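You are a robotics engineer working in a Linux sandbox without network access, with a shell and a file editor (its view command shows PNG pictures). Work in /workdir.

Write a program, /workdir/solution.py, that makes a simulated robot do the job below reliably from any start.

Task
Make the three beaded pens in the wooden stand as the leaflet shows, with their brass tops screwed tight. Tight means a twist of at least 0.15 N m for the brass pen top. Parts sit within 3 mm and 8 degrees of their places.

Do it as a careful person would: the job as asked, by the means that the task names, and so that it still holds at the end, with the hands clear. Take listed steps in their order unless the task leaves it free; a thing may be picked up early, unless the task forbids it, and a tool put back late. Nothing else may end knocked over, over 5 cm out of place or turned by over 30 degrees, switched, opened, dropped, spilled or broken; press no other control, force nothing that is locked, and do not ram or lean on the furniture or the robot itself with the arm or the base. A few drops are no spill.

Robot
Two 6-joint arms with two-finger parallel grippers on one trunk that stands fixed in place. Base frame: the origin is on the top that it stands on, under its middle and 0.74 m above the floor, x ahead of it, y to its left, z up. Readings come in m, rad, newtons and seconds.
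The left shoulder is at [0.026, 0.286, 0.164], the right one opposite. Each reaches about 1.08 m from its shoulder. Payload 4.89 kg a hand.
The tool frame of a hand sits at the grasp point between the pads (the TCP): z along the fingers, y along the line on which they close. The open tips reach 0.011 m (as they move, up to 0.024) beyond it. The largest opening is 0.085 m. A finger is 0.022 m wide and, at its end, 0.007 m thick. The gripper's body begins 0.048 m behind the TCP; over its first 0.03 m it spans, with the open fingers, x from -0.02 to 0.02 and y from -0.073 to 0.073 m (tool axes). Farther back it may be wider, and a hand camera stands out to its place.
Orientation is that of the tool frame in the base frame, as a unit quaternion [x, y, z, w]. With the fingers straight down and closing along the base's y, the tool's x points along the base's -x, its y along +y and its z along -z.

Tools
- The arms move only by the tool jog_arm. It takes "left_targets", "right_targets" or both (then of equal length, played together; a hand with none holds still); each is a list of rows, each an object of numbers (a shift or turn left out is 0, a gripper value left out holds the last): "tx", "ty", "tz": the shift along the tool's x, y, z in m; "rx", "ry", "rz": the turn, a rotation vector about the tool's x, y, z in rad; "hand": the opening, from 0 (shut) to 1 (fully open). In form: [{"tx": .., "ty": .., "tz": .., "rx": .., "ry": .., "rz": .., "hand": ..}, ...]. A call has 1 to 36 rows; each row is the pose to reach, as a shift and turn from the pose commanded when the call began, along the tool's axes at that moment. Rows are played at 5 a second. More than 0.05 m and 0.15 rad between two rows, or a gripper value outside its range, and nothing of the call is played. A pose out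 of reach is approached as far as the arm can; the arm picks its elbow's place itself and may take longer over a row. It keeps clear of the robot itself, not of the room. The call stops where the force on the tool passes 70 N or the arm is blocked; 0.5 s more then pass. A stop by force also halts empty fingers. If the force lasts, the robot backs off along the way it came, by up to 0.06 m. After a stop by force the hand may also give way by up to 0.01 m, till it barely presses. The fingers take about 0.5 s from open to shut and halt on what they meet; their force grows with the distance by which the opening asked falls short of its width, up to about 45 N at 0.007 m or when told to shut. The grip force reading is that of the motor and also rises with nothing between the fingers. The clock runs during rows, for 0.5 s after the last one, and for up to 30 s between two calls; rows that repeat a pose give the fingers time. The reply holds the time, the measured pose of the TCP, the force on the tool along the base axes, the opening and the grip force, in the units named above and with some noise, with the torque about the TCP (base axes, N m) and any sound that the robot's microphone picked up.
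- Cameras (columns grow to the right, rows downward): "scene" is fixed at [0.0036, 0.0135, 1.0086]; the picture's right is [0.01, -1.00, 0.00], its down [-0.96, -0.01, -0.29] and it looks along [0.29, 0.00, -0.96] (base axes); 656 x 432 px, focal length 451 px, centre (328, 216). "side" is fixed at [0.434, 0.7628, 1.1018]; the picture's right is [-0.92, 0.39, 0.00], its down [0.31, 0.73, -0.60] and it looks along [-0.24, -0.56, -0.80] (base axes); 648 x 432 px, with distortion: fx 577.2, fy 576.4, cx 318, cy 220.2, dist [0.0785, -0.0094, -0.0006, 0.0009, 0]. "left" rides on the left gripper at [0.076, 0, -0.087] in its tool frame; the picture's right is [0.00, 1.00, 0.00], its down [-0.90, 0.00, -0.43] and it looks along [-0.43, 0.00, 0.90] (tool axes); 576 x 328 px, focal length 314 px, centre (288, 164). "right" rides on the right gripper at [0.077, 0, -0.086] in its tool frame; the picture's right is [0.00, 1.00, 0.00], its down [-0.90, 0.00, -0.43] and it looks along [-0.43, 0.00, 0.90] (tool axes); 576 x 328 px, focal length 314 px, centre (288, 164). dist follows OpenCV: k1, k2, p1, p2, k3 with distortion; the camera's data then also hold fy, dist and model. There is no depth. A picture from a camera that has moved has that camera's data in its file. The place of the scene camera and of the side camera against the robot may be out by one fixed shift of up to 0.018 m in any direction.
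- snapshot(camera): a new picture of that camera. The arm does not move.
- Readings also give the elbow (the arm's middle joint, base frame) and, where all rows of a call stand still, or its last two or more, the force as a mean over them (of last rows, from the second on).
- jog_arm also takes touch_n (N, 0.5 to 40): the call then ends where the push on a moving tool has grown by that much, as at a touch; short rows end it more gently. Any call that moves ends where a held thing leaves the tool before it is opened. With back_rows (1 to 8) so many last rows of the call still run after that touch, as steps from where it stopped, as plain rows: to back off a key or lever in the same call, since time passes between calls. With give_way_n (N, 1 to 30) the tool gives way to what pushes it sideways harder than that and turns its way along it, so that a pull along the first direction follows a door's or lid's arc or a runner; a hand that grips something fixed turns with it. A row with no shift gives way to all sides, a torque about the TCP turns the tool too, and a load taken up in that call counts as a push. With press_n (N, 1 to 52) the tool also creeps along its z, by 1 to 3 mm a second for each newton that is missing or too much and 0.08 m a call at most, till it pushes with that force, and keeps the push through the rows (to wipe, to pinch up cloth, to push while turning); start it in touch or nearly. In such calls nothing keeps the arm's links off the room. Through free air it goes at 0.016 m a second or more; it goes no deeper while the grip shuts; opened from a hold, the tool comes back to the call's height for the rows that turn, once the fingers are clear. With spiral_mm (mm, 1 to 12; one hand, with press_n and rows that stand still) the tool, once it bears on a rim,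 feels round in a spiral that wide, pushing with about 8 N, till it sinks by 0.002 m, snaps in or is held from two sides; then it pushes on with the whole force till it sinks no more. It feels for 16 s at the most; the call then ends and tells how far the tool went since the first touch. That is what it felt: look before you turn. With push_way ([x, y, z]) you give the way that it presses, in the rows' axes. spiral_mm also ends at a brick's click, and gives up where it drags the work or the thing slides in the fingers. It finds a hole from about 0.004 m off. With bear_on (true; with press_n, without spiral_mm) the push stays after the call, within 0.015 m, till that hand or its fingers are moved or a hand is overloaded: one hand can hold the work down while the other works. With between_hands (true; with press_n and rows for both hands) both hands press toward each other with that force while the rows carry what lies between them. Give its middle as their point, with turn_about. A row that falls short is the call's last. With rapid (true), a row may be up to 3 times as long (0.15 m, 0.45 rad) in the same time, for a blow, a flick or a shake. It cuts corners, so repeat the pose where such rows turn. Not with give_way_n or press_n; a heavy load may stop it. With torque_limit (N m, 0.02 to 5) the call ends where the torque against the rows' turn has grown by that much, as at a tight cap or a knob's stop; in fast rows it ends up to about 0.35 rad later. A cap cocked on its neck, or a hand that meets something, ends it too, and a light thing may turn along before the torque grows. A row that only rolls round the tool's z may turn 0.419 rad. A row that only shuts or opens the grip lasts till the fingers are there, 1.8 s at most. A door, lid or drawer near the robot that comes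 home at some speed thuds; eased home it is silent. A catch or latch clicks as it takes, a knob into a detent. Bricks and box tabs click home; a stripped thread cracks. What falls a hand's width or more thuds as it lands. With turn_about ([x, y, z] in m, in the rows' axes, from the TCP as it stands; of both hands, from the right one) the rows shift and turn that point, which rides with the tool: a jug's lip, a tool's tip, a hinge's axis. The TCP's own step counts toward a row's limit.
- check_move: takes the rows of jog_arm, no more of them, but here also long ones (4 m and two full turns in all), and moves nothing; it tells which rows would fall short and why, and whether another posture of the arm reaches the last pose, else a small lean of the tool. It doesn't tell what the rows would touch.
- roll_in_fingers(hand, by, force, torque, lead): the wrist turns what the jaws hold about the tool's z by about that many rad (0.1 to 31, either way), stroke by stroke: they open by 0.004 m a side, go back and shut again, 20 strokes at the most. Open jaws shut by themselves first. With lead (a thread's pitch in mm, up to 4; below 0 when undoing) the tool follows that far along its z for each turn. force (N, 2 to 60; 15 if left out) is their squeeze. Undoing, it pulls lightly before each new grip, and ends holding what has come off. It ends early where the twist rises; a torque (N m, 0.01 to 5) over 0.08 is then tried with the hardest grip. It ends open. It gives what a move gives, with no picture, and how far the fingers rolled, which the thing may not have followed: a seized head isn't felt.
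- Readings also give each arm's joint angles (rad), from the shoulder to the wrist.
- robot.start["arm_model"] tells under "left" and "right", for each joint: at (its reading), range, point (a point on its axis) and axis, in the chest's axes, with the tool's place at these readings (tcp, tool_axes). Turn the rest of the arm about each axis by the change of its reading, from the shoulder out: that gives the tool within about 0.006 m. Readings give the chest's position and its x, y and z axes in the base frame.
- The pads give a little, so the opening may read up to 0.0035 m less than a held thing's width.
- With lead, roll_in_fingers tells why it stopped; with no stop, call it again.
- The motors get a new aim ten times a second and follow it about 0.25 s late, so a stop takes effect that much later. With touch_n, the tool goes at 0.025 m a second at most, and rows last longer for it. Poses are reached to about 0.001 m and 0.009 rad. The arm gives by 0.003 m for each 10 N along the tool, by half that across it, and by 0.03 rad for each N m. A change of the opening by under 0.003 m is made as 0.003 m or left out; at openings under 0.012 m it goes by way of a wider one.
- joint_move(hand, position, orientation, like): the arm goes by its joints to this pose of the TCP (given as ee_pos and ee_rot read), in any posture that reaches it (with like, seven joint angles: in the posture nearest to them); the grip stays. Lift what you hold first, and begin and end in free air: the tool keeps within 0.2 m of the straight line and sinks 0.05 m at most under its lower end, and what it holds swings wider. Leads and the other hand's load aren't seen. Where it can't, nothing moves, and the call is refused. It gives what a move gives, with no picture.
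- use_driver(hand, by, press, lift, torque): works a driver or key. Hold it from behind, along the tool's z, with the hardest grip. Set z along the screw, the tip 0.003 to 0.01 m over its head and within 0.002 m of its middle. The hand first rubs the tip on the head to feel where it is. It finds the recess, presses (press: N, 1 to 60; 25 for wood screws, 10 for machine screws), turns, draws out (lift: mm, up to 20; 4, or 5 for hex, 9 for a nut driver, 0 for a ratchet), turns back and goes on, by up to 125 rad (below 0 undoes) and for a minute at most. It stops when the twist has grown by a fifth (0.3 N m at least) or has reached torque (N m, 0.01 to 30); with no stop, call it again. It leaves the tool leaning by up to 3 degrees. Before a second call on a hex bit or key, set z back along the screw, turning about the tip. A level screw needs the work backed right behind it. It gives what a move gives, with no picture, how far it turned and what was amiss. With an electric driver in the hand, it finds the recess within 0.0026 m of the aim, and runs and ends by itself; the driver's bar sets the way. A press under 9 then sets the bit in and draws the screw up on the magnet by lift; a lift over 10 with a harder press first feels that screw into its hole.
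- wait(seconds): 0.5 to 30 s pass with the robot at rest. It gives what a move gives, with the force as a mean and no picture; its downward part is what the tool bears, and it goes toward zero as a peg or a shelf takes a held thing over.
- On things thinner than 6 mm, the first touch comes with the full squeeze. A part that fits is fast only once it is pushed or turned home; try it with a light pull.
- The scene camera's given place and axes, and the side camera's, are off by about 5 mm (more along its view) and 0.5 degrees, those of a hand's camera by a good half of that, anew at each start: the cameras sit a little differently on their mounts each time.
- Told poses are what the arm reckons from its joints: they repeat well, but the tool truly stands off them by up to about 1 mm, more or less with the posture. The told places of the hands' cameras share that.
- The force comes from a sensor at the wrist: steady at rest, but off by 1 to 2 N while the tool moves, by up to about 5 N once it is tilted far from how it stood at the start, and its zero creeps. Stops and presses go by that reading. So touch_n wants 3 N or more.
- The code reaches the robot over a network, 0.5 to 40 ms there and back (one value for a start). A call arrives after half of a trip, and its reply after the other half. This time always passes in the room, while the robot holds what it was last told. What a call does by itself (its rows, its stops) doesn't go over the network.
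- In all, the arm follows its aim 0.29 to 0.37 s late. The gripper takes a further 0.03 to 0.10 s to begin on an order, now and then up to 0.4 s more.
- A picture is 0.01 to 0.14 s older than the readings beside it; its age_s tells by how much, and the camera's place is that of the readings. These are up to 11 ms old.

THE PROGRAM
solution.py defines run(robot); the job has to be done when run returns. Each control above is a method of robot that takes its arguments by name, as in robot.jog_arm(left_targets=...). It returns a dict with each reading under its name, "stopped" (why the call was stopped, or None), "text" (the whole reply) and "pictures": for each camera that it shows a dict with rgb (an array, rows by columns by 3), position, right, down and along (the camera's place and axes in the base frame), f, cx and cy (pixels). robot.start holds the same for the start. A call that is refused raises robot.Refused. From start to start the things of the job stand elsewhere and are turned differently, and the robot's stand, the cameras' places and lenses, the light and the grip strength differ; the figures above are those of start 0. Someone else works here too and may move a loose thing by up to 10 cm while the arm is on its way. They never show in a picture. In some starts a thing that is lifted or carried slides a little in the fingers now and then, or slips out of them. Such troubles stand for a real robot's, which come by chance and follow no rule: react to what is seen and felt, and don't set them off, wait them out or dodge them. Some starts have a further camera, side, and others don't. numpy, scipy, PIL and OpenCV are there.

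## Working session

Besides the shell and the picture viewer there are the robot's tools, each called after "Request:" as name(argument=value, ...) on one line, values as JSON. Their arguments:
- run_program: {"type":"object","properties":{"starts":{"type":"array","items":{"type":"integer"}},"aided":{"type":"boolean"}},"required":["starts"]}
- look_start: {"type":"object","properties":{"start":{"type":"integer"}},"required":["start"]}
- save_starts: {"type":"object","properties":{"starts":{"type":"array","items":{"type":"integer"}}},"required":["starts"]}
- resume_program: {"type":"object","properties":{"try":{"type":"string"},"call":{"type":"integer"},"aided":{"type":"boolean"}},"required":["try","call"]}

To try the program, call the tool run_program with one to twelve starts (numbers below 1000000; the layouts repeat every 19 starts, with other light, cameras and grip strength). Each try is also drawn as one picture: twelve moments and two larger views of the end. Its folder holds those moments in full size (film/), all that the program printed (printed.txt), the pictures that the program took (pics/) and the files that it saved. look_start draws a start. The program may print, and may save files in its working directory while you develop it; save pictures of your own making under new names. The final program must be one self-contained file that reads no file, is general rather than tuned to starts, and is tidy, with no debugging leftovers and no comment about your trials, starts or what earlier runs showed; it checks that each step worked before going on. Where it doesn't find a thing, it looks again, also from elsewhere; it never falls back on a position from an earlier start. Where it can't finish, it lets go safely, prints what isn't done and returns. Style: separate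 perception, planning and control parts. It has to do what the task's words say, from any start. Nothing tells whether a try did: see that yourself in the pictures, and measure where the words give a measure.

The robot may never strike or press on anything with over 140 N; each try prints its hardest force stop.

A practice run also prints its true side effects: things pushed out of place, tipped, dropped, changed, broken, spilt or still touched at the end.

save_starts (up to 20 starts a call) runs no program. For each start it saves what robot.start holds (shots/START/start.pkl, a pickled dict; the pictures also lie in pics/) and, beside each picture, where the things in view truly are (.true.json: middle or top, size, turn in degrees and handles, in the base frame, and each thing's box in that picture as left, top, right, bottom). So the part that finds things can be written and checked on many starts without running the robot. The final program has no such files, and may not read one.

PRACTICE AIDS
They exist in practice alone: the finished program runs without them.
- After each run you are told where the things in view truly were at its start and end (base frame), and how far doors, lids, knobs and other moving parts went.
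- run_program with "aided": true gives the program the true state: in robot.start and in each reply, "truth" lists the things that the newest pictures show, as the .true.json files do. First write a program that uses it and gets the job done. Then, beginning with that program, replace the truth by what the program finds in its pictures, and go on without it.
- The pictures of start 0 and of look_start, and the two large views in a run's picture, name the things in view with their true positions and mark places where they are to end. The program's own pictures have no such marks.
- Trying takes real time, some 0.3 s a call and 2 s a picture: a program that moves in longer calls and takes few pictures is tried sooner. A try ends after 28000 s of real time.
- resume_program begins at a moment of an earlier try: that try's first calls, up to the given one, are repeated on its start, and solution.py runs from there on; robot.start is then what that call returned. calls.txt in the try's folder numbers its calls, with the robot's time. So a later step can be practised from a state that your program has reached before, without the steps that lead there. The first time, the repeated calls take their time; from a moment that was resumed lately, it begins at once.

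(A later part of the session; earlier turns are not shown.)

```bash
cd /workdir && wc -l src/*.py && cat src/a_head.py src/b_kit.py
```

```text
  109 src/a_head.py
   97 src/b_kit.py
  216 src/c_view.py
   53 src/d_lens.py
  186 src/e_survey.py
  125 src/f_close.py
  124 src/g_scene.py
  130 src/p_arm.py
  142 src/q_path.py
  230 src/q_plan.py
   87 src/r_rig.py
 1499 total
"""Make three beaded pens in the wooden stand and screw their brass tops tight.

The file has four parts: the kit and some geometry, perception (pictures to
poses), planning (poses to clear arm paths) and control (paths to robot calls,
and the steps of the job with their checks). Lengths are in m, angles in rad,
and poses are in the base frame unless a name says otherwise.
"""
import functools
import itertools
from dataclasses import dataclass, field, replace
from typing import NamedTuple

import cv2
import numpy as np
from scipy import ndimage
from scipy.optimize import least_squares, linear_sum_assignment
from scipy.spatial.transform import Rotation

# =============================================================================
# Geometry
# =============================================================================

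UP = np.array([0.0, 0.0, 1.0])
FINGERS_DOWN = np.diag([-1.0, 1.0, -1.0])
HANDS = ("left", "right")


class Trouble(Exception):
    """A step did not work out; the message says which."""


class Pose(NamedTuple):
    p: np.ndarray
    R: np.ndarray

    def moved(self, shift):
        return Pose(self.p + shift, self.R)

    def at_height(self, z):
        return Pose(np.array([self.p[0], self.p[1], z]), self.R)

    def to_base(self, local):
        return self.p + np.asarray(local) @ self.R.T

    def to_local(self, point):
        return (np.asarray(point) - self.p) @ self.R

    def carry(self, local):
        """The pose in the base frame of what has the pose local in this frame."""
        return Pose(self.to_base(local.p), self.R @ local.R)

    def inverse(self):
        return Pose(-self.p @ self.R, self.R.T)


ORIGIN = Pose(np.zeros(3), np.eye(3))


def turn(vector):
    return Rotation.from_rotvec(vector).as_matrix()


def turn_z(angle):
    return turn([0.0, 0.0, angle])


def attitude(yaw, pitch=0.0):
    """Tool axes with the fingers down, leaning by pitch toward the heading yaw."""
    return turn_z(yaw) @ turn([0.0, -pitch, 0.0]) @ FINGERS_DOWN


def leaning(axis, start=UP):
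    """The least turn that takes start to axis."""
    normal = np.cross(start, axis)
    return turn(normal / max(length(normal), 1e-12) * angle_between(start, axis))


def bearing(v):
    return float(np.arctan2(v[1], v[0]))


def heading(angle):
    return np.array([np.cos(angle), np.sin(angle), 0.0])


def unit(v):
    return v / np.linalg.norm(v, axis=-1, keepdims=True)


def length(v):
    return float(np.linalg.norm(v))


def wrap(angle):
    return (angle + np.pi) % (2 * np.pi) - np.pi


def angle_between(a, b):
    return float(np.arccos(np.clip(unit(a) @ unit(b), -1, 1)))


def turn_between(Ra, Rb):
    return Rotation.from_matrix(Ra.T @ Rb).as_rotvec()


def other(hand):
    return HANDS[hand == "left"]


# =============================================================================
# The kit
# =============================================================================

def circle(radius, z, sides=24):
    angles = np.arange(sides) * 2 * np.pi / sides
    return np.column_stack([radius * np.cos(angles), radius * np.sin(angles), np.full(sides, z)])


def corners(half):
    return np.array(list(itertools.product((-1, 1), repeat=3))) * half


@dataclass(frozen=True)
class Shape:
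    """A convex body of revolution about its z axis, around its middle."""
    profile: tuple
    width: float
    sides: int = 24
    open_ends: tuple = (1, -1)

    @property
    def points(self):
        return np.vstack([circle(r, z, self.sides) for r, z in self.profile])

    @property
    def radius(self):
        return max(r for r, _ in self.profile)

    @property
    def half(self):
        return max(z for _, z in self.profile)

    def reach(self, R, way):
        """How far the body, turned by R, stands out from its middle along way."""
        return float((self.points @ R.T @ way).max())


def in_mm(*profile):
    return tuple((r / 1000, z / 1000) for r, z in profile)


def mirrored(*profile):
    return in_mm(*profile, *((r, -z) for r, z in profile))


ROUND = Shape(mirrored((8.7, 0.3), (7.95, 3.1), (6.2, 5.8), (4.0, 8.0)), width=0.018)
DISC = Shape(mirrored((12.0, 2.3), (8.0, 4.2), (4.0, 5.0)), width=0.024)
FACETED = Shape(mirrored((11.2, 4.45), (8.0, 7.0)), width=0.020, sides=6)
TOP = Shape(in_mm((6.15, -8.25), (7.65, -6.7), (7.85, 3.5), (6.1, 6.8), (2.95, 8.25)), width=0.016, open_ends=(-1,))
BARREL = Shape(in_mm((5.0, -44.0), (5.0, 44.0)), width=0.010, open_ends=())
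MOUTH_RADIUS = 0.0027


class Kind(NamedTuple):
    name: str
    colour: str
    shape: Shape


def bead(colour, form):
    shape = {"round": ROUND, "disc": DISC, "faceted": FACETED}[form]
    return Kind(f"{colour} {form} bead", colour, shape)


def pen(colour):
    return Kind(f"{colour} pen", colour, BARREL)


BRASS_TOP = Kind("brass top", "brass", TOP)

# The stand, the boards that the kit comes on and the leaflet; their origins lie on the table.
STAND_HALF = np.array([0.100, 0.035, 0.020])
SOCKETS = np.array([[-0.065, 0, 0.041], [0, 0, 0.041], [0.065, 0, 0.041]])
RING_RADIUS = 0.011
PLATE = np.array([0, -0.0295, 0.041])
BOARD_HALF = np.array([0.080, 0.090, 0.004])
BEAD_PEGS = np.array(list(itertools.product((-0.055, 0, 0.055), (-0.06, 0, 0.06), [0])))
TOP_PEGS = np.array(list(itertools.product([-0.045], (-0.06, 0, 0.06), [0])))
PEN_HOLDERS = np.array(list(itertools.product([0.040], (-0.06, 0, 0.06), [0])))
COLLAR_HEIGHT, PIN_HEIGHT, HOLDER_HEIGHT = 0.013, 0.021, 0.033
LEAFLET_SHEET = Pose(np.array([0.0743, 0.0, 0.1356]), turn([0.0, np.pi / 6, 0.0]))
LEAFLET_HALF = np.array([0.001, 0.210, 0.1485])
WALL_BEHIND_LEAFLET = 0.20

# A pen from the middle of its barrel: its point, the shoulder that the beads rest on, the end of its rod.
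PEN_POINT, PEN_SHOULDER, PEN_END = -0.044, 0.044, 0.091
ROD_RADIUS = 0.0015
SEATED_PEN_HEIGHT = 0.052

# The leaflet: the pens from left to right, seen from the stand's brass plate, and their beads from below.
RECIPE = (
    (pen("gold"), (bead("red", "round"), bead("white", "disc"), bead("green", "faceted"))),
    (pen("pink"), (bead("teal", "faceted"), bead("blue", "round"), bead("orange", "disc"))),
    (pen("navy"), (bead("yellow", "disc"), bead("purple", "faceted"), bead("pink", "round"))))
```

```bash
cd /workdir && cat src/c_view.py src/d_lens.py
```

```text
# =============================================================================
# Perception: pictures
# =============================================================================

# Hues as (log red/green, log blue/green) against the table's, and how pale a sheen may make them.
HUES = {
    "table": (-0.01, 0.01, 1.0), "white": (0.08, 0.01, 1.0), "board": (0.20, -0.23, 0.65),
    "walnut": (0.35, -0.19, 0.65), "red": (1.15, 0.07, 0.6), "pink": (0.50, 0.12, 0.6),
    "orange": (0.70, -0.52, 0.65), "yellow": (0.28, -0.80, 0.55), "purple": (0.36, 0.57, 0.5),
    "blue": (-0.26, 0.46, 0.45), "teal": (-0.41, -0.05, 0.55), "green": (-0.42, -0.34, 0.45),
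    "navy": (0.03, 0.32, 0.6), "brass": (0.35, -0.90, 0.5), "gold": (0.45, -0.90, 0.6)}
LOOKALIKES = ({"yellow", "brass", "gold"}, {"blue", "navy"})
HUE_STEP, HUE_CELLS = 0.0125, 256


def hue_of(rgb):
    return np.log((rgb[..., [0, 2]] + 6.0) / (rgb[..., 1:2] + 6.0))


@functools.cache
def hue_tables():
    """For each colour, a table over all hues of how surely they are that colour."""
    scale = (np.arange(HUE_CELLS) - HUE_CELLS // 2) * HUE_STEP
    white = np.array(HUES["white"][:2])
    hues = np.stack(np.meshgrid(scale, scale, indexing="ij"), -1) - white
    fits = {}
    for name, (*hue, palest) in HUES.items():
        full = hue - white
        strength = np.clip(hues @ full / max(full @ full, 1e-9), palest, 1.6 if palest < 1 else 1)
        spread = 0.03 + 0.08 * length(full) * strength
        miss = np.linalg.norm(hues - strength[..., None] * full, axis=-1) / spread
        fits[name] = (1 + miss ** 2 / 4) ** -3
    tables = {}
    for name, fit in fits.items():
        alike = next((group for group in LOOKALIKES if name in group), {name})
        rivals = sum(f for rival, f in fits.items() if rival not in alike)
        tables[name] = (fit / (fit + rivals + 0.002)).astype(np.float32)
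    return tables


class Lens(NamedTuple):
    """A hand camera's pose in the tool frame, and the hue that it gives the table."""
    mount: Pose
    cast: np.ndarray = np.zeros(2)


def finger_blocks(opening):
    """Convex pieces of the fingers in the tool frame."""
    gap, tip = opening / 2, tip_reach(opening)
    pad = list(itertools.product((-0.011, 0.011), (gap, gap + 0.007), (tip, tip - 0.038)))
    back = list(itertools.product((-0.008, 0.008), (gap + 0.002, gap + 0.013), (tip - 0.010, tip - 0.038)))
    link = list(itertools.product((-0.015, 0.015), (gap + 0.002, gap + 0.030), (tip - 0.036, tip - 0.055)))
    return [np.array(block) * [1, side, 1] for block in (pad, back, link) for side in (1, -1)]


class View:
    """A picture of a hand camera, with the means to relate it to the base frame."""

    def __init__(self, picture, hand, opening, lens):
        self.picture, self.hand, self.opening = picture, hand, opening
        self.camera = hand.carry(lens.mount)
        self.focal, self.centre = picture["f"], np.array([picture["cx"], picture["cy"]]) - 0.5
        self.rgb = picture["rgb"].astype(np.float32)
        cells = (hue_of(cv2.GaussianBlur(self.rgb, (0, 0), 0.7)) - lens.cast) / HUE_STEP + HUE_CELLS // 2
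        self.hue_cells = tuple(np.moveaxis(np.clip(cells.round(), 0, HUE_CELLS - 1).astype(np.uint8), -1, 0))
        self.free = np.ones(self.rgb.shape[:2], np.float32)
        for block in finger_blocks(opening):
            self.hide(hand.to_base(block))

    def project(self, points):
        local = self.camera.to_local(points)
        return self.centre + self.focal * local[..., :2] / np.maximum(local[..., 2:], 1e-3)

    def scale(self, point):
        """Pixels to the metre at a point."""
        return self.focal / self.camera.to_local(point)[..., 2]

    def hide(self, body):
        """Mark the picture of a convex body as not to be looked at."""
        hull = cv2.convexHull(np.clip(self.project(body), -1e4, 1e4).round().astype(np.int32))
        cv2.fillConvexPoly(self.free, hull, 0)

    def hide_balls(self, balls):
        for ball in balls:
            if self.camera.to_local(ball[:3])[2] > ball[3]:
                rim = circle(ball[3], 0, 12)
                self.hide(ball[:3] + np.vstack([rim, rim[:, [2, 0, 1]], rim[:, [0, 2, 1]]]))

    def likeness(self, colour):
        return hue_tables()[colour][self.hue_cells]

    def holes(self):
        """High in small dark spots."""
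        grey = cv2.GaussianBlur(self.rgb.sum(-1), (0, 0), 0.6) + 10
        around = cv2.morphologyEx(grey, cv2.MORPH_CLOSE, cv2.getStructuringElement(cv2.MORPH_ELLIPSE, (17, 17)))
        return np.clip(2 * (1 - grey / around), 0, 1)

    def streaks(self):
        """High in thin upright lines of any colour."""
        smooth = cv2.GaussianBlur(self.rgb, (0, 0), 0.7)
        around = ndimage.median_filter(smooth, (1, 19, 1))
        return np.clip(4 * np.linalg.norm(smooth - around, axis=-1) / (np.linalg.norm(around, axis=-1) + 40), 0, 1)

    def shows(self, points):
        return sample(self.free, self.project(points)) > 0.99


def sample(image, uv):
    """The image at the given pixel places; zero outside of it."""
    places = np.asarray(uv, np.float32)
    values = cv2.remap(image, places.reshape(len(places), -1, 2), None, cv2.INTER_LINEAR)
    return values.reshape(places.shape[:-1] + image.shape[2:])


# =============================================================================
# Perception: fitting outlines to edges
# =============================================================================

class Trace(NamedTuple):
    """An outline to look for: points of a body, their outward normals in the view, and a map
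    that is high inside of the outline."""
    view: View
    points: np.ndarray
    normals: np.ndarray
    inside: np.ndarray
    masked: bool = True


def silhouette(view, pose, points, spacing=3.0):
    """Points of a convex body along its outline in a view, and the outward normals there."""
    uv = view.project(pose.to_base(points))
    hull = cv2.convexHull(uv.astype(np.float32), returnPoints=False)[:, 0]
    hull = np.append(hull, hull[0])
    sides = np.diff(uv[hull], axis=0)
    run = np.concatenate([[0], np.cumsum(np.linalg.norm(sides, axis=1))])
    count = int(np.clip(run[-1] / spacing, 12, 120))
    marks = (np.arange(count) + 0.5) * run[-1] / count
    k = np.searchsorted(run, marks) - 1
    share = ((marks - run[k]) / np.diff(run)[k])[:, None]
    return ((1 - share) * points[hull[k]] + share * points[hull[k + 1]],
            unit(sides[k])[:, ::-1] * [1, -1])


def find_edges(trace, uv, reach):
    """How far out along the normals the edge lies, how clear it is (0 to 1), and where it can be seen."""
    offsets = np.arange(-reach - 2, reach + 2.1, 0.5)
    rays = uv[:, None] + offsets[:, None] * trace.normals[:, None]
    along = trace.normals[:, None, ::-1] * [1, -1]
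    colour, inside = (sum(sample(image, rays + k * along) for k in (-1, 0, 1)) / 3
                      for image in (trace.view.rgb, trace.inside))
    steep = np.linalg.norm(colour[:, 5:-3] - colour[:, 3:-5], axis=-1)
    drop = np.maximum(inside[:, :-8] - inside[:, 8:], 0)
    score = steep * drop * np.exp(-0.5 * (offsets[4:-4] / reach) ** 2)
    near = np.abs(np.arange(score.shape[1]) - score.argmax(1)[:, None]) <= 2
    peak = near * np.maximum(steep - 0.5 * (near * steep).max(1, keepdims=True), 0) + 1e-9
    field_of_view = trace.view.free if trace.masked else np.ones_like(trace.view.free)
    seen = sample(field_of_view, rays[:, len(offsets) // 2 - 4:len(offsets) // 2 + 5]).min(1) > 0.99
    return peak @ offsets[4:-4] / peak.sum(1), (near * drop).max(1) * seen, seen


class Fit(NamedTuple):
    """A pose, with the numbers of outline points that lie on a clear edge and that are in sight."""
    pose: Pose
    hits: float
    seen: int

    @property
    def support(self):
        return self.hits / max(self.seen, 8)

    @property
    def merit(self):
        return 2 * self.hits - self.seen


def fit_outlines(traces_of, guess, ways, reaches):
    """Move a body from the pose guess till its outlines lie on edges.

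    ways has one row for each way that it may move: a shift and a turn (base axes) of one
    likely size. reaches tells how many pixels to search in each round.
    """
    def moved(x):
        step = x @ ways
        return Pose(guess.p + step[:3], turn(step[3:]) @ guess.R)

    def heights(x):
        pose = moved(x)
        return np.concatenate([(t.view.project(pose.to_base(t.points)) * t.normals).sum(1) for t in traces])

    x = np.zeros(len(ways))
    for reach in reaches:
        pose = moved(x)
        traces = traces_of(pose)
        found = [find_edges(t, t.view.project(pose.to_base(t.points)), reach) for t in traces]
        offsets, clear, seen = map(np.concatenate, zip(*found))
        now = heights(x)
        slopes = np.column_stack([(heights(x + 0.01 * way) - now) / 0.01 for way in np.eye(len(x))])
        change, misses = np.zeros_like(x), offsets
        for width in (reach, reach / 2, reach / 4, reach / 4):
            weights = clear / (1 + (misses / max(width, 0.5)) ** 2) ** 2
            change = np.linalg.solve((slopes.T * weights) @ slopes + np.eye(len(x)),
                                     (slopes.T * weights) @ offsets - x)
            misses = offsets - slopes @ change
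        x = x + change
    hits = np.minimum(clear / 0.4, 1) * np.exp(-0.5 * (misses / 0.7) ** 2)
    return Fit(moved(x), float(hits.sum()), int(seen.sum()))


def freedom(shifts, turns=(0, 0, 0), axes=np.eye(3)):
    """Ways to move along and about the given axes, by the given likely sizes."""
    ways = np.diag([*shifts, *turns]) @ np.kron(np.eye(2), axes.T)
    return ways[ways.any(1)]


# =============================================================================
# Perception: calibrating a hand camera
# =============================================================================

# Straight edges of an open finger in mm from the middle of its pad's end: from, to, toward the lighter side.
FINGER_EDGES = (
    ((7, 0, 0), (-6, 0, 0), (0, -1, 0)),
    ((-11, 0, -6), (-11, 0, -24), (0, -1, 0)),
    ((11, 1.43, -6), (11, 1.43, -36), (0, 1, 0)),
    ((11, 6.56, -22), (11, 6.56, -36), (0, -1, 0)),
    ((11, 2.5, -37.45), (11, 5.5, -37.45), (0, 0, 1)))


def told_lens(picture, hand):
    axes = np.column_stack([picture["right"], picture["down"], picture["along"]])
    axes = Rotation.from_matrix(axes).as_matrix()
    return Lens(hand.inverse().carry(Pose(np.array(picture["position"]), axes)))


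def finger_trace(view, shade, pose):
    points, normals = [], []
    for side, (a, b, out) in itertools.product((1, -1), FINGER_EDGES):
        edge = (np.linspace(a, b, 6) / 1000 + [0, view.opening / 2, tip_reach(view.opening)]) * [1, side, 1]
        uv, beside = (view.project(pose.to_base(edge + np.multiply(out, [k, k * side, k]))) for k in (0, 1e-4))
        normal = unit(uv[-1] - uv[0])[::-1] * [1, -1]
        points.append(edge)
        normals += [normal * np.sign((beside - uv)[0] @ normal)] * len(edge)
    return Trace(view, np.vstack(points), np.array(normals), shade, masked=False)


def calibrate(pictures, told):
    """The true lens, from the open fingers and the table in some pictures taken from high up."""
    views = [View(picture, ORIGIN, MAX_OPENING, told) for picture in pictures]
    greys = [cv2.GaussianBlur(view.rgb.mean(-1), (0, 0), 0.7) + 1 for view in views]
    shades = [np.clip(2 - 2 * grey / cv2.dilate(grey, np.ones((7, 7))), 0, 1) for grey in greys]

    def traces(pose):
        return [finger_trace(view, shade, pose) for view, shade in zip(views, shades)]

    starts = itertools.product((-0.004, 0.0, 0.004), repeat=3)
    best = max((fit_outlines(traces, ORIGIN.moved(start), freedom([0.003] * 3), (8, 4, 2)) for start in starts),
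               key=lambda fit: fit.support)
    best = fit_outlines(traces, best.pose, freedom([0.003] * 3, [0.008] * 3), (2, 2, 2))
    if best.support < 0.5:
        raise Trouble("a hand camera does not show its fingers")
    pixels = np.vstack([view.rgb[:190:2, 150:426:2].reshape(-1, 3) for view in views])
    hues = hue_of(pixels[(pixels.max(1) < 250) & (pixels[:, 1] > 70)])
    cast = np.array([-0.03, -0.05])
    for width in (0.2, 0.1, 0.05):
        cast = np.median(hues[np.abs(hues - cast).max(1) < width], axis=0)
    return Lens(best.pose.inverse().carry(told.mount), cast)
```

```bash
cd /workdir && cat src/e_survey.py src/f_close.py src/g_scene.py
```

```text
# =============================================================================
# Perception: finding things on the table
# =============================================================================

CELL = 0.002
GRID = np.stack(np.meshgrid(np.arange(-0.04, 0.70, CELL), np.arange(-0.66, 0.68, CELL), [0.0],
                            indexing="ij"), -1)[:, :, 0]


def from_above(view, image, height):
    """The image laid on the table's grid at a height, and where the view sees that grid."""
    uv = view.project(GRID + np.multiply.outer(height, UP))
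    return sample(image, uv), sample(view.free, uv) > 0.99


def merged(views, image_of, height):
    """The mean over the views of an image laid on the grid, and where any of them sees it."""
    total = weight = 0
    for view in views:
        values, seen = from_above(view, image_of(view), height)
        seen &= from_above(view, view.rgb.min(-1), height)[0] < 250
        total, weight = total + values * seen, weight + seen
    return (total / np.maximum(weight, 1)).astype(np.float32), (weight > 0).astype(np.float32)


def mean_under(kernel, values, seen):
    """The mean of what is seen under a kernel, and the share of the kernel that is seen."""
    kernel = (kernel / kernel.sum()).astype(np.float32)
    total, share = (cv2.filter2D(np.float32(a), -1, kernel, borderType=cv2.BORDER_CONSTANT)
                    for a in (values * seen, seen))
    return total / np.maximum(share, 0.01), share


def best_placing(values, seen, zones, yaws):
    """The pose on the table at which the map is highest in the first of two zones and lowest in the other.

    zones(x, y) marks the two in the thing's own axes. Returns the pose and the contrast.
    """
    values, seen = values[::2, ::2], seen[::2, ::2]
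    spots = np.stack(np.meshgrid(*[np.arange(-64, 65) * 2 * CELL] * 2, [0.0], indexing="ij"), -1)[:, :, 0]
    best = (ORIGIN, -np.inf)
    for yaw in yaws:
        local = spots @ turn_z(yaw)
        (inner, a), (outer, b) = (mean_under(zone, values, seen) for zone in zones(local[..., 0], local[..., 1]))
        contrast = (inner - outer) * np.sqrt(np.clip(2 * np.minimum(a, b), 0, 1))
        if contrast.max() > best[1]:
            best = (Pose(GRID[::2, ::2].reshape(-1, 3)[contrast.argmax()], turn_z(yaw)), contrast.max())
    return best


def rectangle_zones(half):
    def zones(x, y):
        beyond = np.maximum(np.abs(x) - half[0], np.abs(y) - half[1])
        return (beyond < 0) & (beyond > -0.04), (beyond > 0) & (beyond < 0.016)
    return zones


def slab_traces(views, half, colour):
    """What to look for of a box of one colour that lies on the table."""
    insides = [view.likeness(colour) for view in views]
    body = corners(half) + half[2] * UP
    return lambda pose: [Trace(view, *silhouette(view, pose, body, 6.0), inside)
                         for view, inside in zip(views, insides)]


def either_way(pose):
    return pose, Pose(pose.p, pose.R @ turn_z(np.pi))


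def leaflet_body(pose):
    return pose.carry(LEAFLET_SHEET).to_base(corners(LEAFLET_HALF))


def find_leaflet(views):
    """The pose of the middle of the leaflet's lower edge, with x pointing behind it; or None."""
    def zones(x, y):
        sheet = (x > 0) & (x < 0.024) & (np.abs(y) < LEAFLET_HALF[1])
        return sheet, (x > -0.016) & (x < 0.024) & (np.abs(y) < LEAFLET_HALF[1] + 0.04) & ~sheet

    def not_table(view):
        return 1 - view.likeness("table")

    pose, contrast = best_placing(*merged(views, not_table, 0.007), zones, np.radians(np.arange(-30, 31, 2)))
    if contrast < 0.25:
        return None
    body, insides = leaflet_body(ORIGIN), [not_table(view) for view in views]

    def traces(pose):
        return [Trace(view, *silhouette(view, pose, body, 6.0), inside) for view, inside in zip(views, insides)]

    return fit_outlines(traces, pose, freedom([0.01, 0.02, 0], [0, 0, 0.03]), (16, 8, 4, 3)).pose


def fit_board(views, guess):
    return fit_outlines(slab_traces(views, BOARD_HALF, "board"), guess,
                        freedom([0.005, 0.005, 0], [0, 0, 0.08]), (12, 8, 4, 3, 2))


def find_boards(views):
    values, seen = merged(views, lambda view: view.likeness("board"), 2 * BOARD_HALF[2])
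    boards = []
    for _ in range(2):
        pose, contrast = best_placing(values, seen, rectangle_zones(BOARD_HALF), np.radians(np.arange(-90, 90, 5)))
        if contrast > 0.4:
            boards.append(fit_board(views, pose).pose)
            values[(np.abs(pose.to_local(GRID)) < BOARD_HALF + 0.004).all(-1)] = 0
    return boards


def fit_stand(views, guess):
    """The stand's pose from its rings and its outline."""
    box = slab_traces(views, STAND_HALF - [0.0005, 0.0005, 0], "walnut")
    not_wood = [1 - view.likeness("walnut") for view in views]

    def traces(pose):
        return box(pose) + [Trace(view, *silhouette(view, pose, circle(RING_RADIUS, 0) + socket, 2.0), inside)
                            for view, inside in zip(views, not_wood) for socket in SOCKETS]

    return fit_outlines(traces, guess, freedom([0.005, 0.005, 0], [0, 0, 0.04]), (10, 5, 3, 2))


def find_stand(views):
    """The stand's pose, with its brass plate toward -y; or None."""
    values, seen = merged(views, lambda view: view.likeness("walnut"), 2 * STAND_HALF[2])
    pose, contrast = best_placing(values, seen, rectangle_zones(STAND_HALF), np.radians(np.arange(0, 180, 4)))
    fit = fit_stand(views, pose)
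    strip = PLATE + np.outer(np.linspace(-0.026, 0.026, 14), [1, 0, 0])

    def plate_seen(pose):
        spots = pose.to_base(strip)
        wood = np.concatenate([sample(view.likeness("walnut"), view.project(spots))[view.shows(spots)]
                               for view in views])
        return 1 - wood.mean() if len(wood) else 0.5

    ways = sorted(either_way(fit.pose), key=plate_seen)
    sure = contrast > 0.3 and fit.support > 0.35 and plate_seen(ways[1]) - plate_seen(ways[0]) > 0.25
    return ways[1] if sure else None


def disc_kernel(inner, outer):
    steps = np.arange(-int(outer / CELL), int(outer / CELL) + 1) * CELL
    radius = np.hypot(*np.meshgrid(steps, steps))
    return (radius >= inner) & (radius <= outer)


def peaks(score, least, count=6):
    """The highest tops of a map over the grid, as (score, place)."""
    cells = np.argwhere((score == ndimage.maximum_filter(score, 11)) & (score > least))
    found = sorted(((float(score[tuple(cell)]), GRID[tuple(cell)]) for cell in cells), key=lambda top: -top[0])
    return found[:count]


def agreed(scores, seen):
    """The views' mean score, with the worst of three or more left out, since a thing may hide the place."""
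    scores, seen = np.array(scores), np.array(seen)
    count = seen.sum(0)
    worst = np.where(count > 2, np.where(seen, scores, 1).min(0), 0)
    return ((scores * seen).sum(0) - worst) / (count - (count > 2) + 0.25)


def spot_parts(views, kind, floor):
    """Likely places of the middle of a loose bead or top, as (score, place); floor is a height map."""
    radius, height = kind.shape.radius, floor * 1.3 + kind.shape.half
    scores, seen = [], []
    for view in views:
        values, visible = from_above(view, view.likeness(kind.colour), height)
        inner, share = mean_under(disc_kernel(0.4 * radius, 0.95 * radius), values, visible)
        outer, _ = mean_under(disc_kernel(1.25 * radius, 1.25 * radius + 0.005), values, visible)
        scores.append(inner - 1.3 * outer)
        seen.append(share > 0.7)
    return [(score, place + UP * height[tuple(np.round((place - GRID[0, 0])[:2] / CELL).astype(int))])
            for score, place in peaks(agreed(scores, seen), 0.12)]


def spot_pens(views, kind):
    """Likely places of the middle of an upright pen's barrel, as (score, place)."""
    scores, seen = [], []
    for view in views:
        likeness = view.likeness(kind.colour)
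        levels, visible = zip(*(from_above(view, likeness, z) for z in np.linspace(0.045, 0.085, 5)))
        along = np.float32(np.sort(levels, 0)[:3].mean(0))
        scores.append(cv2.blur(along, (3, 3)) - mean_under(disc_kernel(0.009, 0.012), along, np.ones_like(along))[0])
        seen.append(np.all(visible, 0))
    return [(score, place + SEATED_PEN_HEIGHT * UP) for score, place in peaks(agreed(scores, seen), 0.12)]


# =============================================================================
# Perception: close looks
# =============================================================================

def facing_ends(view, shape, pose):
    """The open ends of a part that a view looks into."""
    return [end for end in shape.open_ends if end * pose.R[:, 2] @ unit(view.camera.p - pose.p) > 0.25]


def part_traces(views, kind, mouths=True):
    """What to look for of a bead or top: its outline and the mouths of its hole."""
    shape, insides = kind.shape, [view.likeness(kind.colour) for view in views]

    def traces(pose):
        found = [Trace(view, *silhouette(view, pose, shape.points), inside) for view, inside in zip(views, insides)]
        for view in views if mouths else ():
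            for end in facing_ends(view, shape, pose):
                rim = circle(MOUTH_RADIUS, end * shape.half, shape.sides)
                found.append(Trace(view, *silhouette(view, pose, rim, 1.5), view.holes))
        return found

    return traces


def mouth_seen(views, shape, pose):
    """Whether a view shows a dark hole where a mouth of the part should be."""
    return any(sample(view.holes, view.project(pose.to_base(circle(0.0015, end * shape.half)))).mean() > 0.3
               for view in views for end in facing_ends(view, shape, pose))


def resting_attitudes(shape):
    """The ways in which a part may rest, to start a fit from."""
    ways = [turn_z(spin) for spin in ((0, 0.35, 0.7) if shape.sides == 6 else (0,))]
    if len(shape.open_ends) == 1:
        ways.append(turn([np.pi, 0, 0]))
    for tilt in (0.55, 1.15, np.pi / 2) if shape is ROUND else (np.pi / 2,):
        ways += [turn_z(yaw) @ turn([tilt, 0, 0]) for yaw in np.arange(12) * np.pi / 6]
    return ways


def study_part(views, kind, place):
    """The best fit of a bead or top that lies near a place, in whatever attitude."""
    loose = freedom([0.005, 0.005, 0.003 if len(views) > 1 else 0.001])
    middle = fit_outlines(part_traces(views, kind, mouths=False), Pose(place, np.eye(3)), loose, (14, 8, 4)).pose.p
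    traces = part_traces(views, kind)
    ways = freedom([0.002, 0.002, 0.002 if len(views) > 1 else 0.001], [0.15, 0.15, 0.2])
    fits = [fit_outlines(traces, Pose(middle, R), ways, (5, 3, 2)) for R in resting_attitudes(kind.shape)]
    best = fit_outlines(traces, max(fits, key=lambda fit: fit.merit).pose, ways, (3, 2, 2))
    if best.pose.R[2, 2] < 0 and len(kind.shape.open_ends) == 2:
        return best._replace(pose=Pose(best.pose.p, best.pose.R @ turn([np.pi, 0, 0])))
    return best


def side_trace(view, pose, radius, low, high, inside):
    """The two long edges of a cylinder on the axis of pose, between two heights on that axis."""
    across = unit(np.cross(UP, pose.to_local(view.camera.p)))
    ends = view.project(pose.to_base([low * UP, high * UP, low * UP + radius * across]))
    normal = unit(ends[1] - ends[0])[::-1] * [1, -1]
    normal *= np.sign(normal @ (ends[2] - ends[0]))
    axis = np.outer(np.linspace(low, high, int(np.clip(length(ends[1] - ends[0]) / 2.5, 4, 24))), UP)
    return Trace(view, np.vstack([axis + radius * across, axis - radius * across]),
                 np.repeat([normal, -normal], len(axis), 0), inside)


def pen_traces(views, kind, barrel=None, rod=None):
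    """What to look for of a pen: the given stretches of its barrel and of its rod."""
    insides = [view.likeness(kind.colour) for view in views]

    def traces(pose):
        return ([side_trace(v, pose, BARREL.radius, *barrel, inside) for v, inside in zip(views, insides) if barrel]
                + [side_trace(v, pose, ROD_RADIUS, *rod, v.streaks) for v in views if rod])

    return traces


def study_pen(views, kind, place):
    """The best fit of a bare pen that stands near a place."""
    barrel = (-0.008, PEN_SHOULDER - 0.007)
    rough = fit_outlines(pen_traces(views, kind, barrel), Pose(place, np.eye(3)),
                         freedom([0.006, 0.006, 0], [0.02, 0.02, 0]), (14, 8, 4, 2))
    return fit_outlines(pen_traces(views, kind, barrel, (PEN_SHOULDER + 0.008, PEN_END - 0.002)), rough.pose,
                        freedom([0.001, 0.001, 0], [0.02, 0.02, 0]), (4, 2, 2))


def study_held(view, kind, guess, depth_doubt):
    """The fit of a bead or top between the fingers; depth_doubt is how far it may have slid along them."""
    roll = 0.1 if kind.shape is ROUND or kind.shape is DISC else 0.02
    ways = freedom([0.003, 0.0005, depth_doubt], [roll, 0.12, 0.03], view.hand.R)
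    return fit_outlines(part_traces([view], kind), guess, ways, (10, 5, 3, 2, 2))


def study_stacked(views, kind, place, depth_doubt=0.0005):
    """The fit of a bead or top that sits on a rod near a place."""
    ways = freedom([0.003, 0.003, depth_doubt], [0, 0, 0.3 * (kind.shape.sides == 6)])
    spins = (0, 0.35, 0.7) if kind.shape.sides == 6 else (0,)
    traces = part_traces(views, kind, mouths=False)
    return max((fit_outlines(traces, Pose(place, turn_z(spin)), ways, (10, 5, 3, 2)) for spin in spins),
               key=lambda fit: fit.merit)


def stack_height(beads):
    """The top of some beads on a pen, above the middle of its barrel."""
    return PEN_SHOULDER + sum(2 * kind.shape.half for kind in beads)


def study_rod(views, socket, stack):
    """The pose of a pen with its beads in the stand, where it may lean; None if it is not seen there."""
    kind, *beads = stack
    upright = Pose(np.array([*socket[:2], SEATED_PEN_HEIGHT]), np.eye(3))
    lean = 0.02 * np.array([[0, -0.02, 0, 1, 0, 0], [0.02, 0, 0, 0, 1, 0]])
    barrel = (-0.004, 0.016 if beads else PEN_SHOULDER - 0.007)
    fit = fit_outlines(pen_traces(views, kind, barrel), upright,
                       np.vstack([lean, freedom([0.0006, 0.0006, 0])]), (6, 3, 2))
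    if beads:
        middle = stack_height(beads) - beads[-1].shape.half
        fit = study_stacked(views, beads[-1], fit.pose.to_base(middle * UP))
        lean_to = leaning(fit.pose.p - upright.p + 0.02 * UP)
        fit = fit._replace(pose=Pose(fit.pose.p - lean_to @ (middle * UP), lean_to))
    if fit.support < 0.3:
        return None
    rod = (min(stack_height(beads) + 0.006, PEN_END - 0.005), PEN_END - 0.0005)
    doubt, reaches = (0.0004, (2, 2)) if beads else (0.001, (4, 2, 2))
    return fit_outlines(pen_traces(views, kind, rod=rod), fit.pose, freedom([doubt, doubt, 0]), reaches).pose


# =============================================================================
# Perception: what is known of the table
# =============================================================================

@dataclass(eq=False)
class Thing:
    kind: Kind
    pose: Pose

    @property
    def tilt(self):
        return angle_between(self.pose.R[:, 2], UP)

    @property
    def upright(self):
        return self.tilt < 0.42


@dataclass(eq=False)
class Board:
    pose: Pose
    pegs: np.ndarray
    holders: np.ndarray


class Scene:
    """Where things were last seen. stacks lists, for each socket, its pen and what is on that."""

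    def __init__(self):
        self.leaflet = self.stand = None
        self.boards, self.loose = [], []
        self.leads = {}
        self.stacks = [[] for _ in RECIPE]

    def socket(self, index):
        return self.stand.to_base(SOCKETS[index])

    def wanted(self):
        """The kinds of the parts that are not in the stand yet, one entry a part."""
        return [kind for (first, beads), stack in zip(RECIPE, self.stacks)
                for kind in (first, *beads, BRASS_TOP)[len(stack):]]

    def floor(self, points):
        """The height of the table or board under points."""
        height = np.zeros(np.shape(points)[:-1])
        for board in self.boards:
            over = (np.abs(board.pose.to_local(points)[..., :2]) < BOARD_HALF[:2] + 0.001).all(-1)
            height = np.where(over, 2 * BOARD_HALF[2], height)
        return height

    def mask(self, view):
        """Hide from a view what could be taken for a loose part."""
        view.hide(leaflet_body(self.leaflet))
        if self.stand is None:
            return
        view.hide(self.stand.to_base(corners(STAND_HALF + 0.001) + STAND_HALF[2] * UP))
        for index, stack in enumerate(self.stacks):
            if stack:
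                view.hide(self.socket(index) + np.vstack([circle(0.008, 0, 8), circle(0.016, 0.12, 8)]))

    def spot(self, views, kind):
        """Likely places of a loose part of a kind in masked views, as (score, place)."""
        return spot_pens(views, kind) if kind.shape is BARREL else spot_parts(views, kind, self.floor(GRID))

    def take_in(self, views):
        """Renew everything from views over the whole table."""
        self.leaflet = self.leaflet or find_leaflet(views)
        if self.leaflet is None:
            raise Trouble("the leaflet was not found")
        for view in views:
            view.hide(leaflet_body(self.leaflet))
        self.stand = find_stand(views) or self.stand
        if self.stand is None:
            raise Trouble("the stand was not found")
        for view in views:
            self.mask(view)
        self._take_in_boards(views)
        wanted = self.wanted()
        self.leads = {kind: self.spot(views, kind) for kind in set(wanted)}
        self.loose = [Thing(kind, Pose(place, np.eye(3))) for kind, leads in self.leads.items()
                      for _, place in leads[:wanted.count(kind)]]

    def _take_in_boards(self, views):
        found = find_boards(views)
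        if self.boards:
            for pose in found:
                board = min(self.boards, key=lambda board: length(board.pose.p - pose.p))
                board.pose = min(either_way(pose), key=lambda way: length(turn_between(way.R, board.pose.R)))
            return
        if len(found) < 2:
            raise Trouble("the boards were not found")
        pens = [lead for kind, _ in RECIPE for lead in spot_pens(views, kind)]

        def pens_on(pose):
            holders = pose.to_base(PEN_HOLDERS)
            return sum(score for score, place in pens if np.linalg.norm((holders - place)[:, :2], axis=1).min() < 0.008)

        pen_board = max((way for pose in found for way in either_way(pose)), key=pens_on)
        bead_board = max(found, key=lambda pose: length(pose.p - pen_board.p))
        self.boards = [Board(pen_board, TOP_PEGS, PEN_HOLDERS), Board(bead_board, BEAD_PEGS, np.empty((0, 3)))]

    def refine_around(self, views, thing):
        """Renew the boards and parts next to a thing from close views of it."""
        for board in self.boards:
            if length(board.pose.p - thing.pose.p) < 0.17:
                fit = fit_board(views, board.pose)
                if fit.support > 0.5 and fit.hits > 40:
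                    board.pose = fit.pose
        for near in self.loose:
            if near is not thing and near.kind.shape is not BARREL and length(near.pose.p - thing.pose.p) < 0.05:
                fit = study_part(views, near.kind, near.pose.p)
                if fit.support > 0.6 and fit.hits > 25:
                    near.pose = fit.pose

    def settle(self, thing):
        """Set a part that stands straight on the surface that must bear it."""
        if thing.kind.shape is BARREL or thing.tilt > 0.06:
            return
        foot = thing.pose.p[2] - thing.kind.shape.half
        ground = min((0.0, 2 * BOARD_HALF[2], COLLAR_HEIGHT), key=lambda z: abs(z - foot))
        if abs(ground - foot) < 0.002:
            thing.pose = Pose(thing.pose.p + (ground - foot) * UP, turn_z(bearing(thing.pose.R[:, 0])))
```

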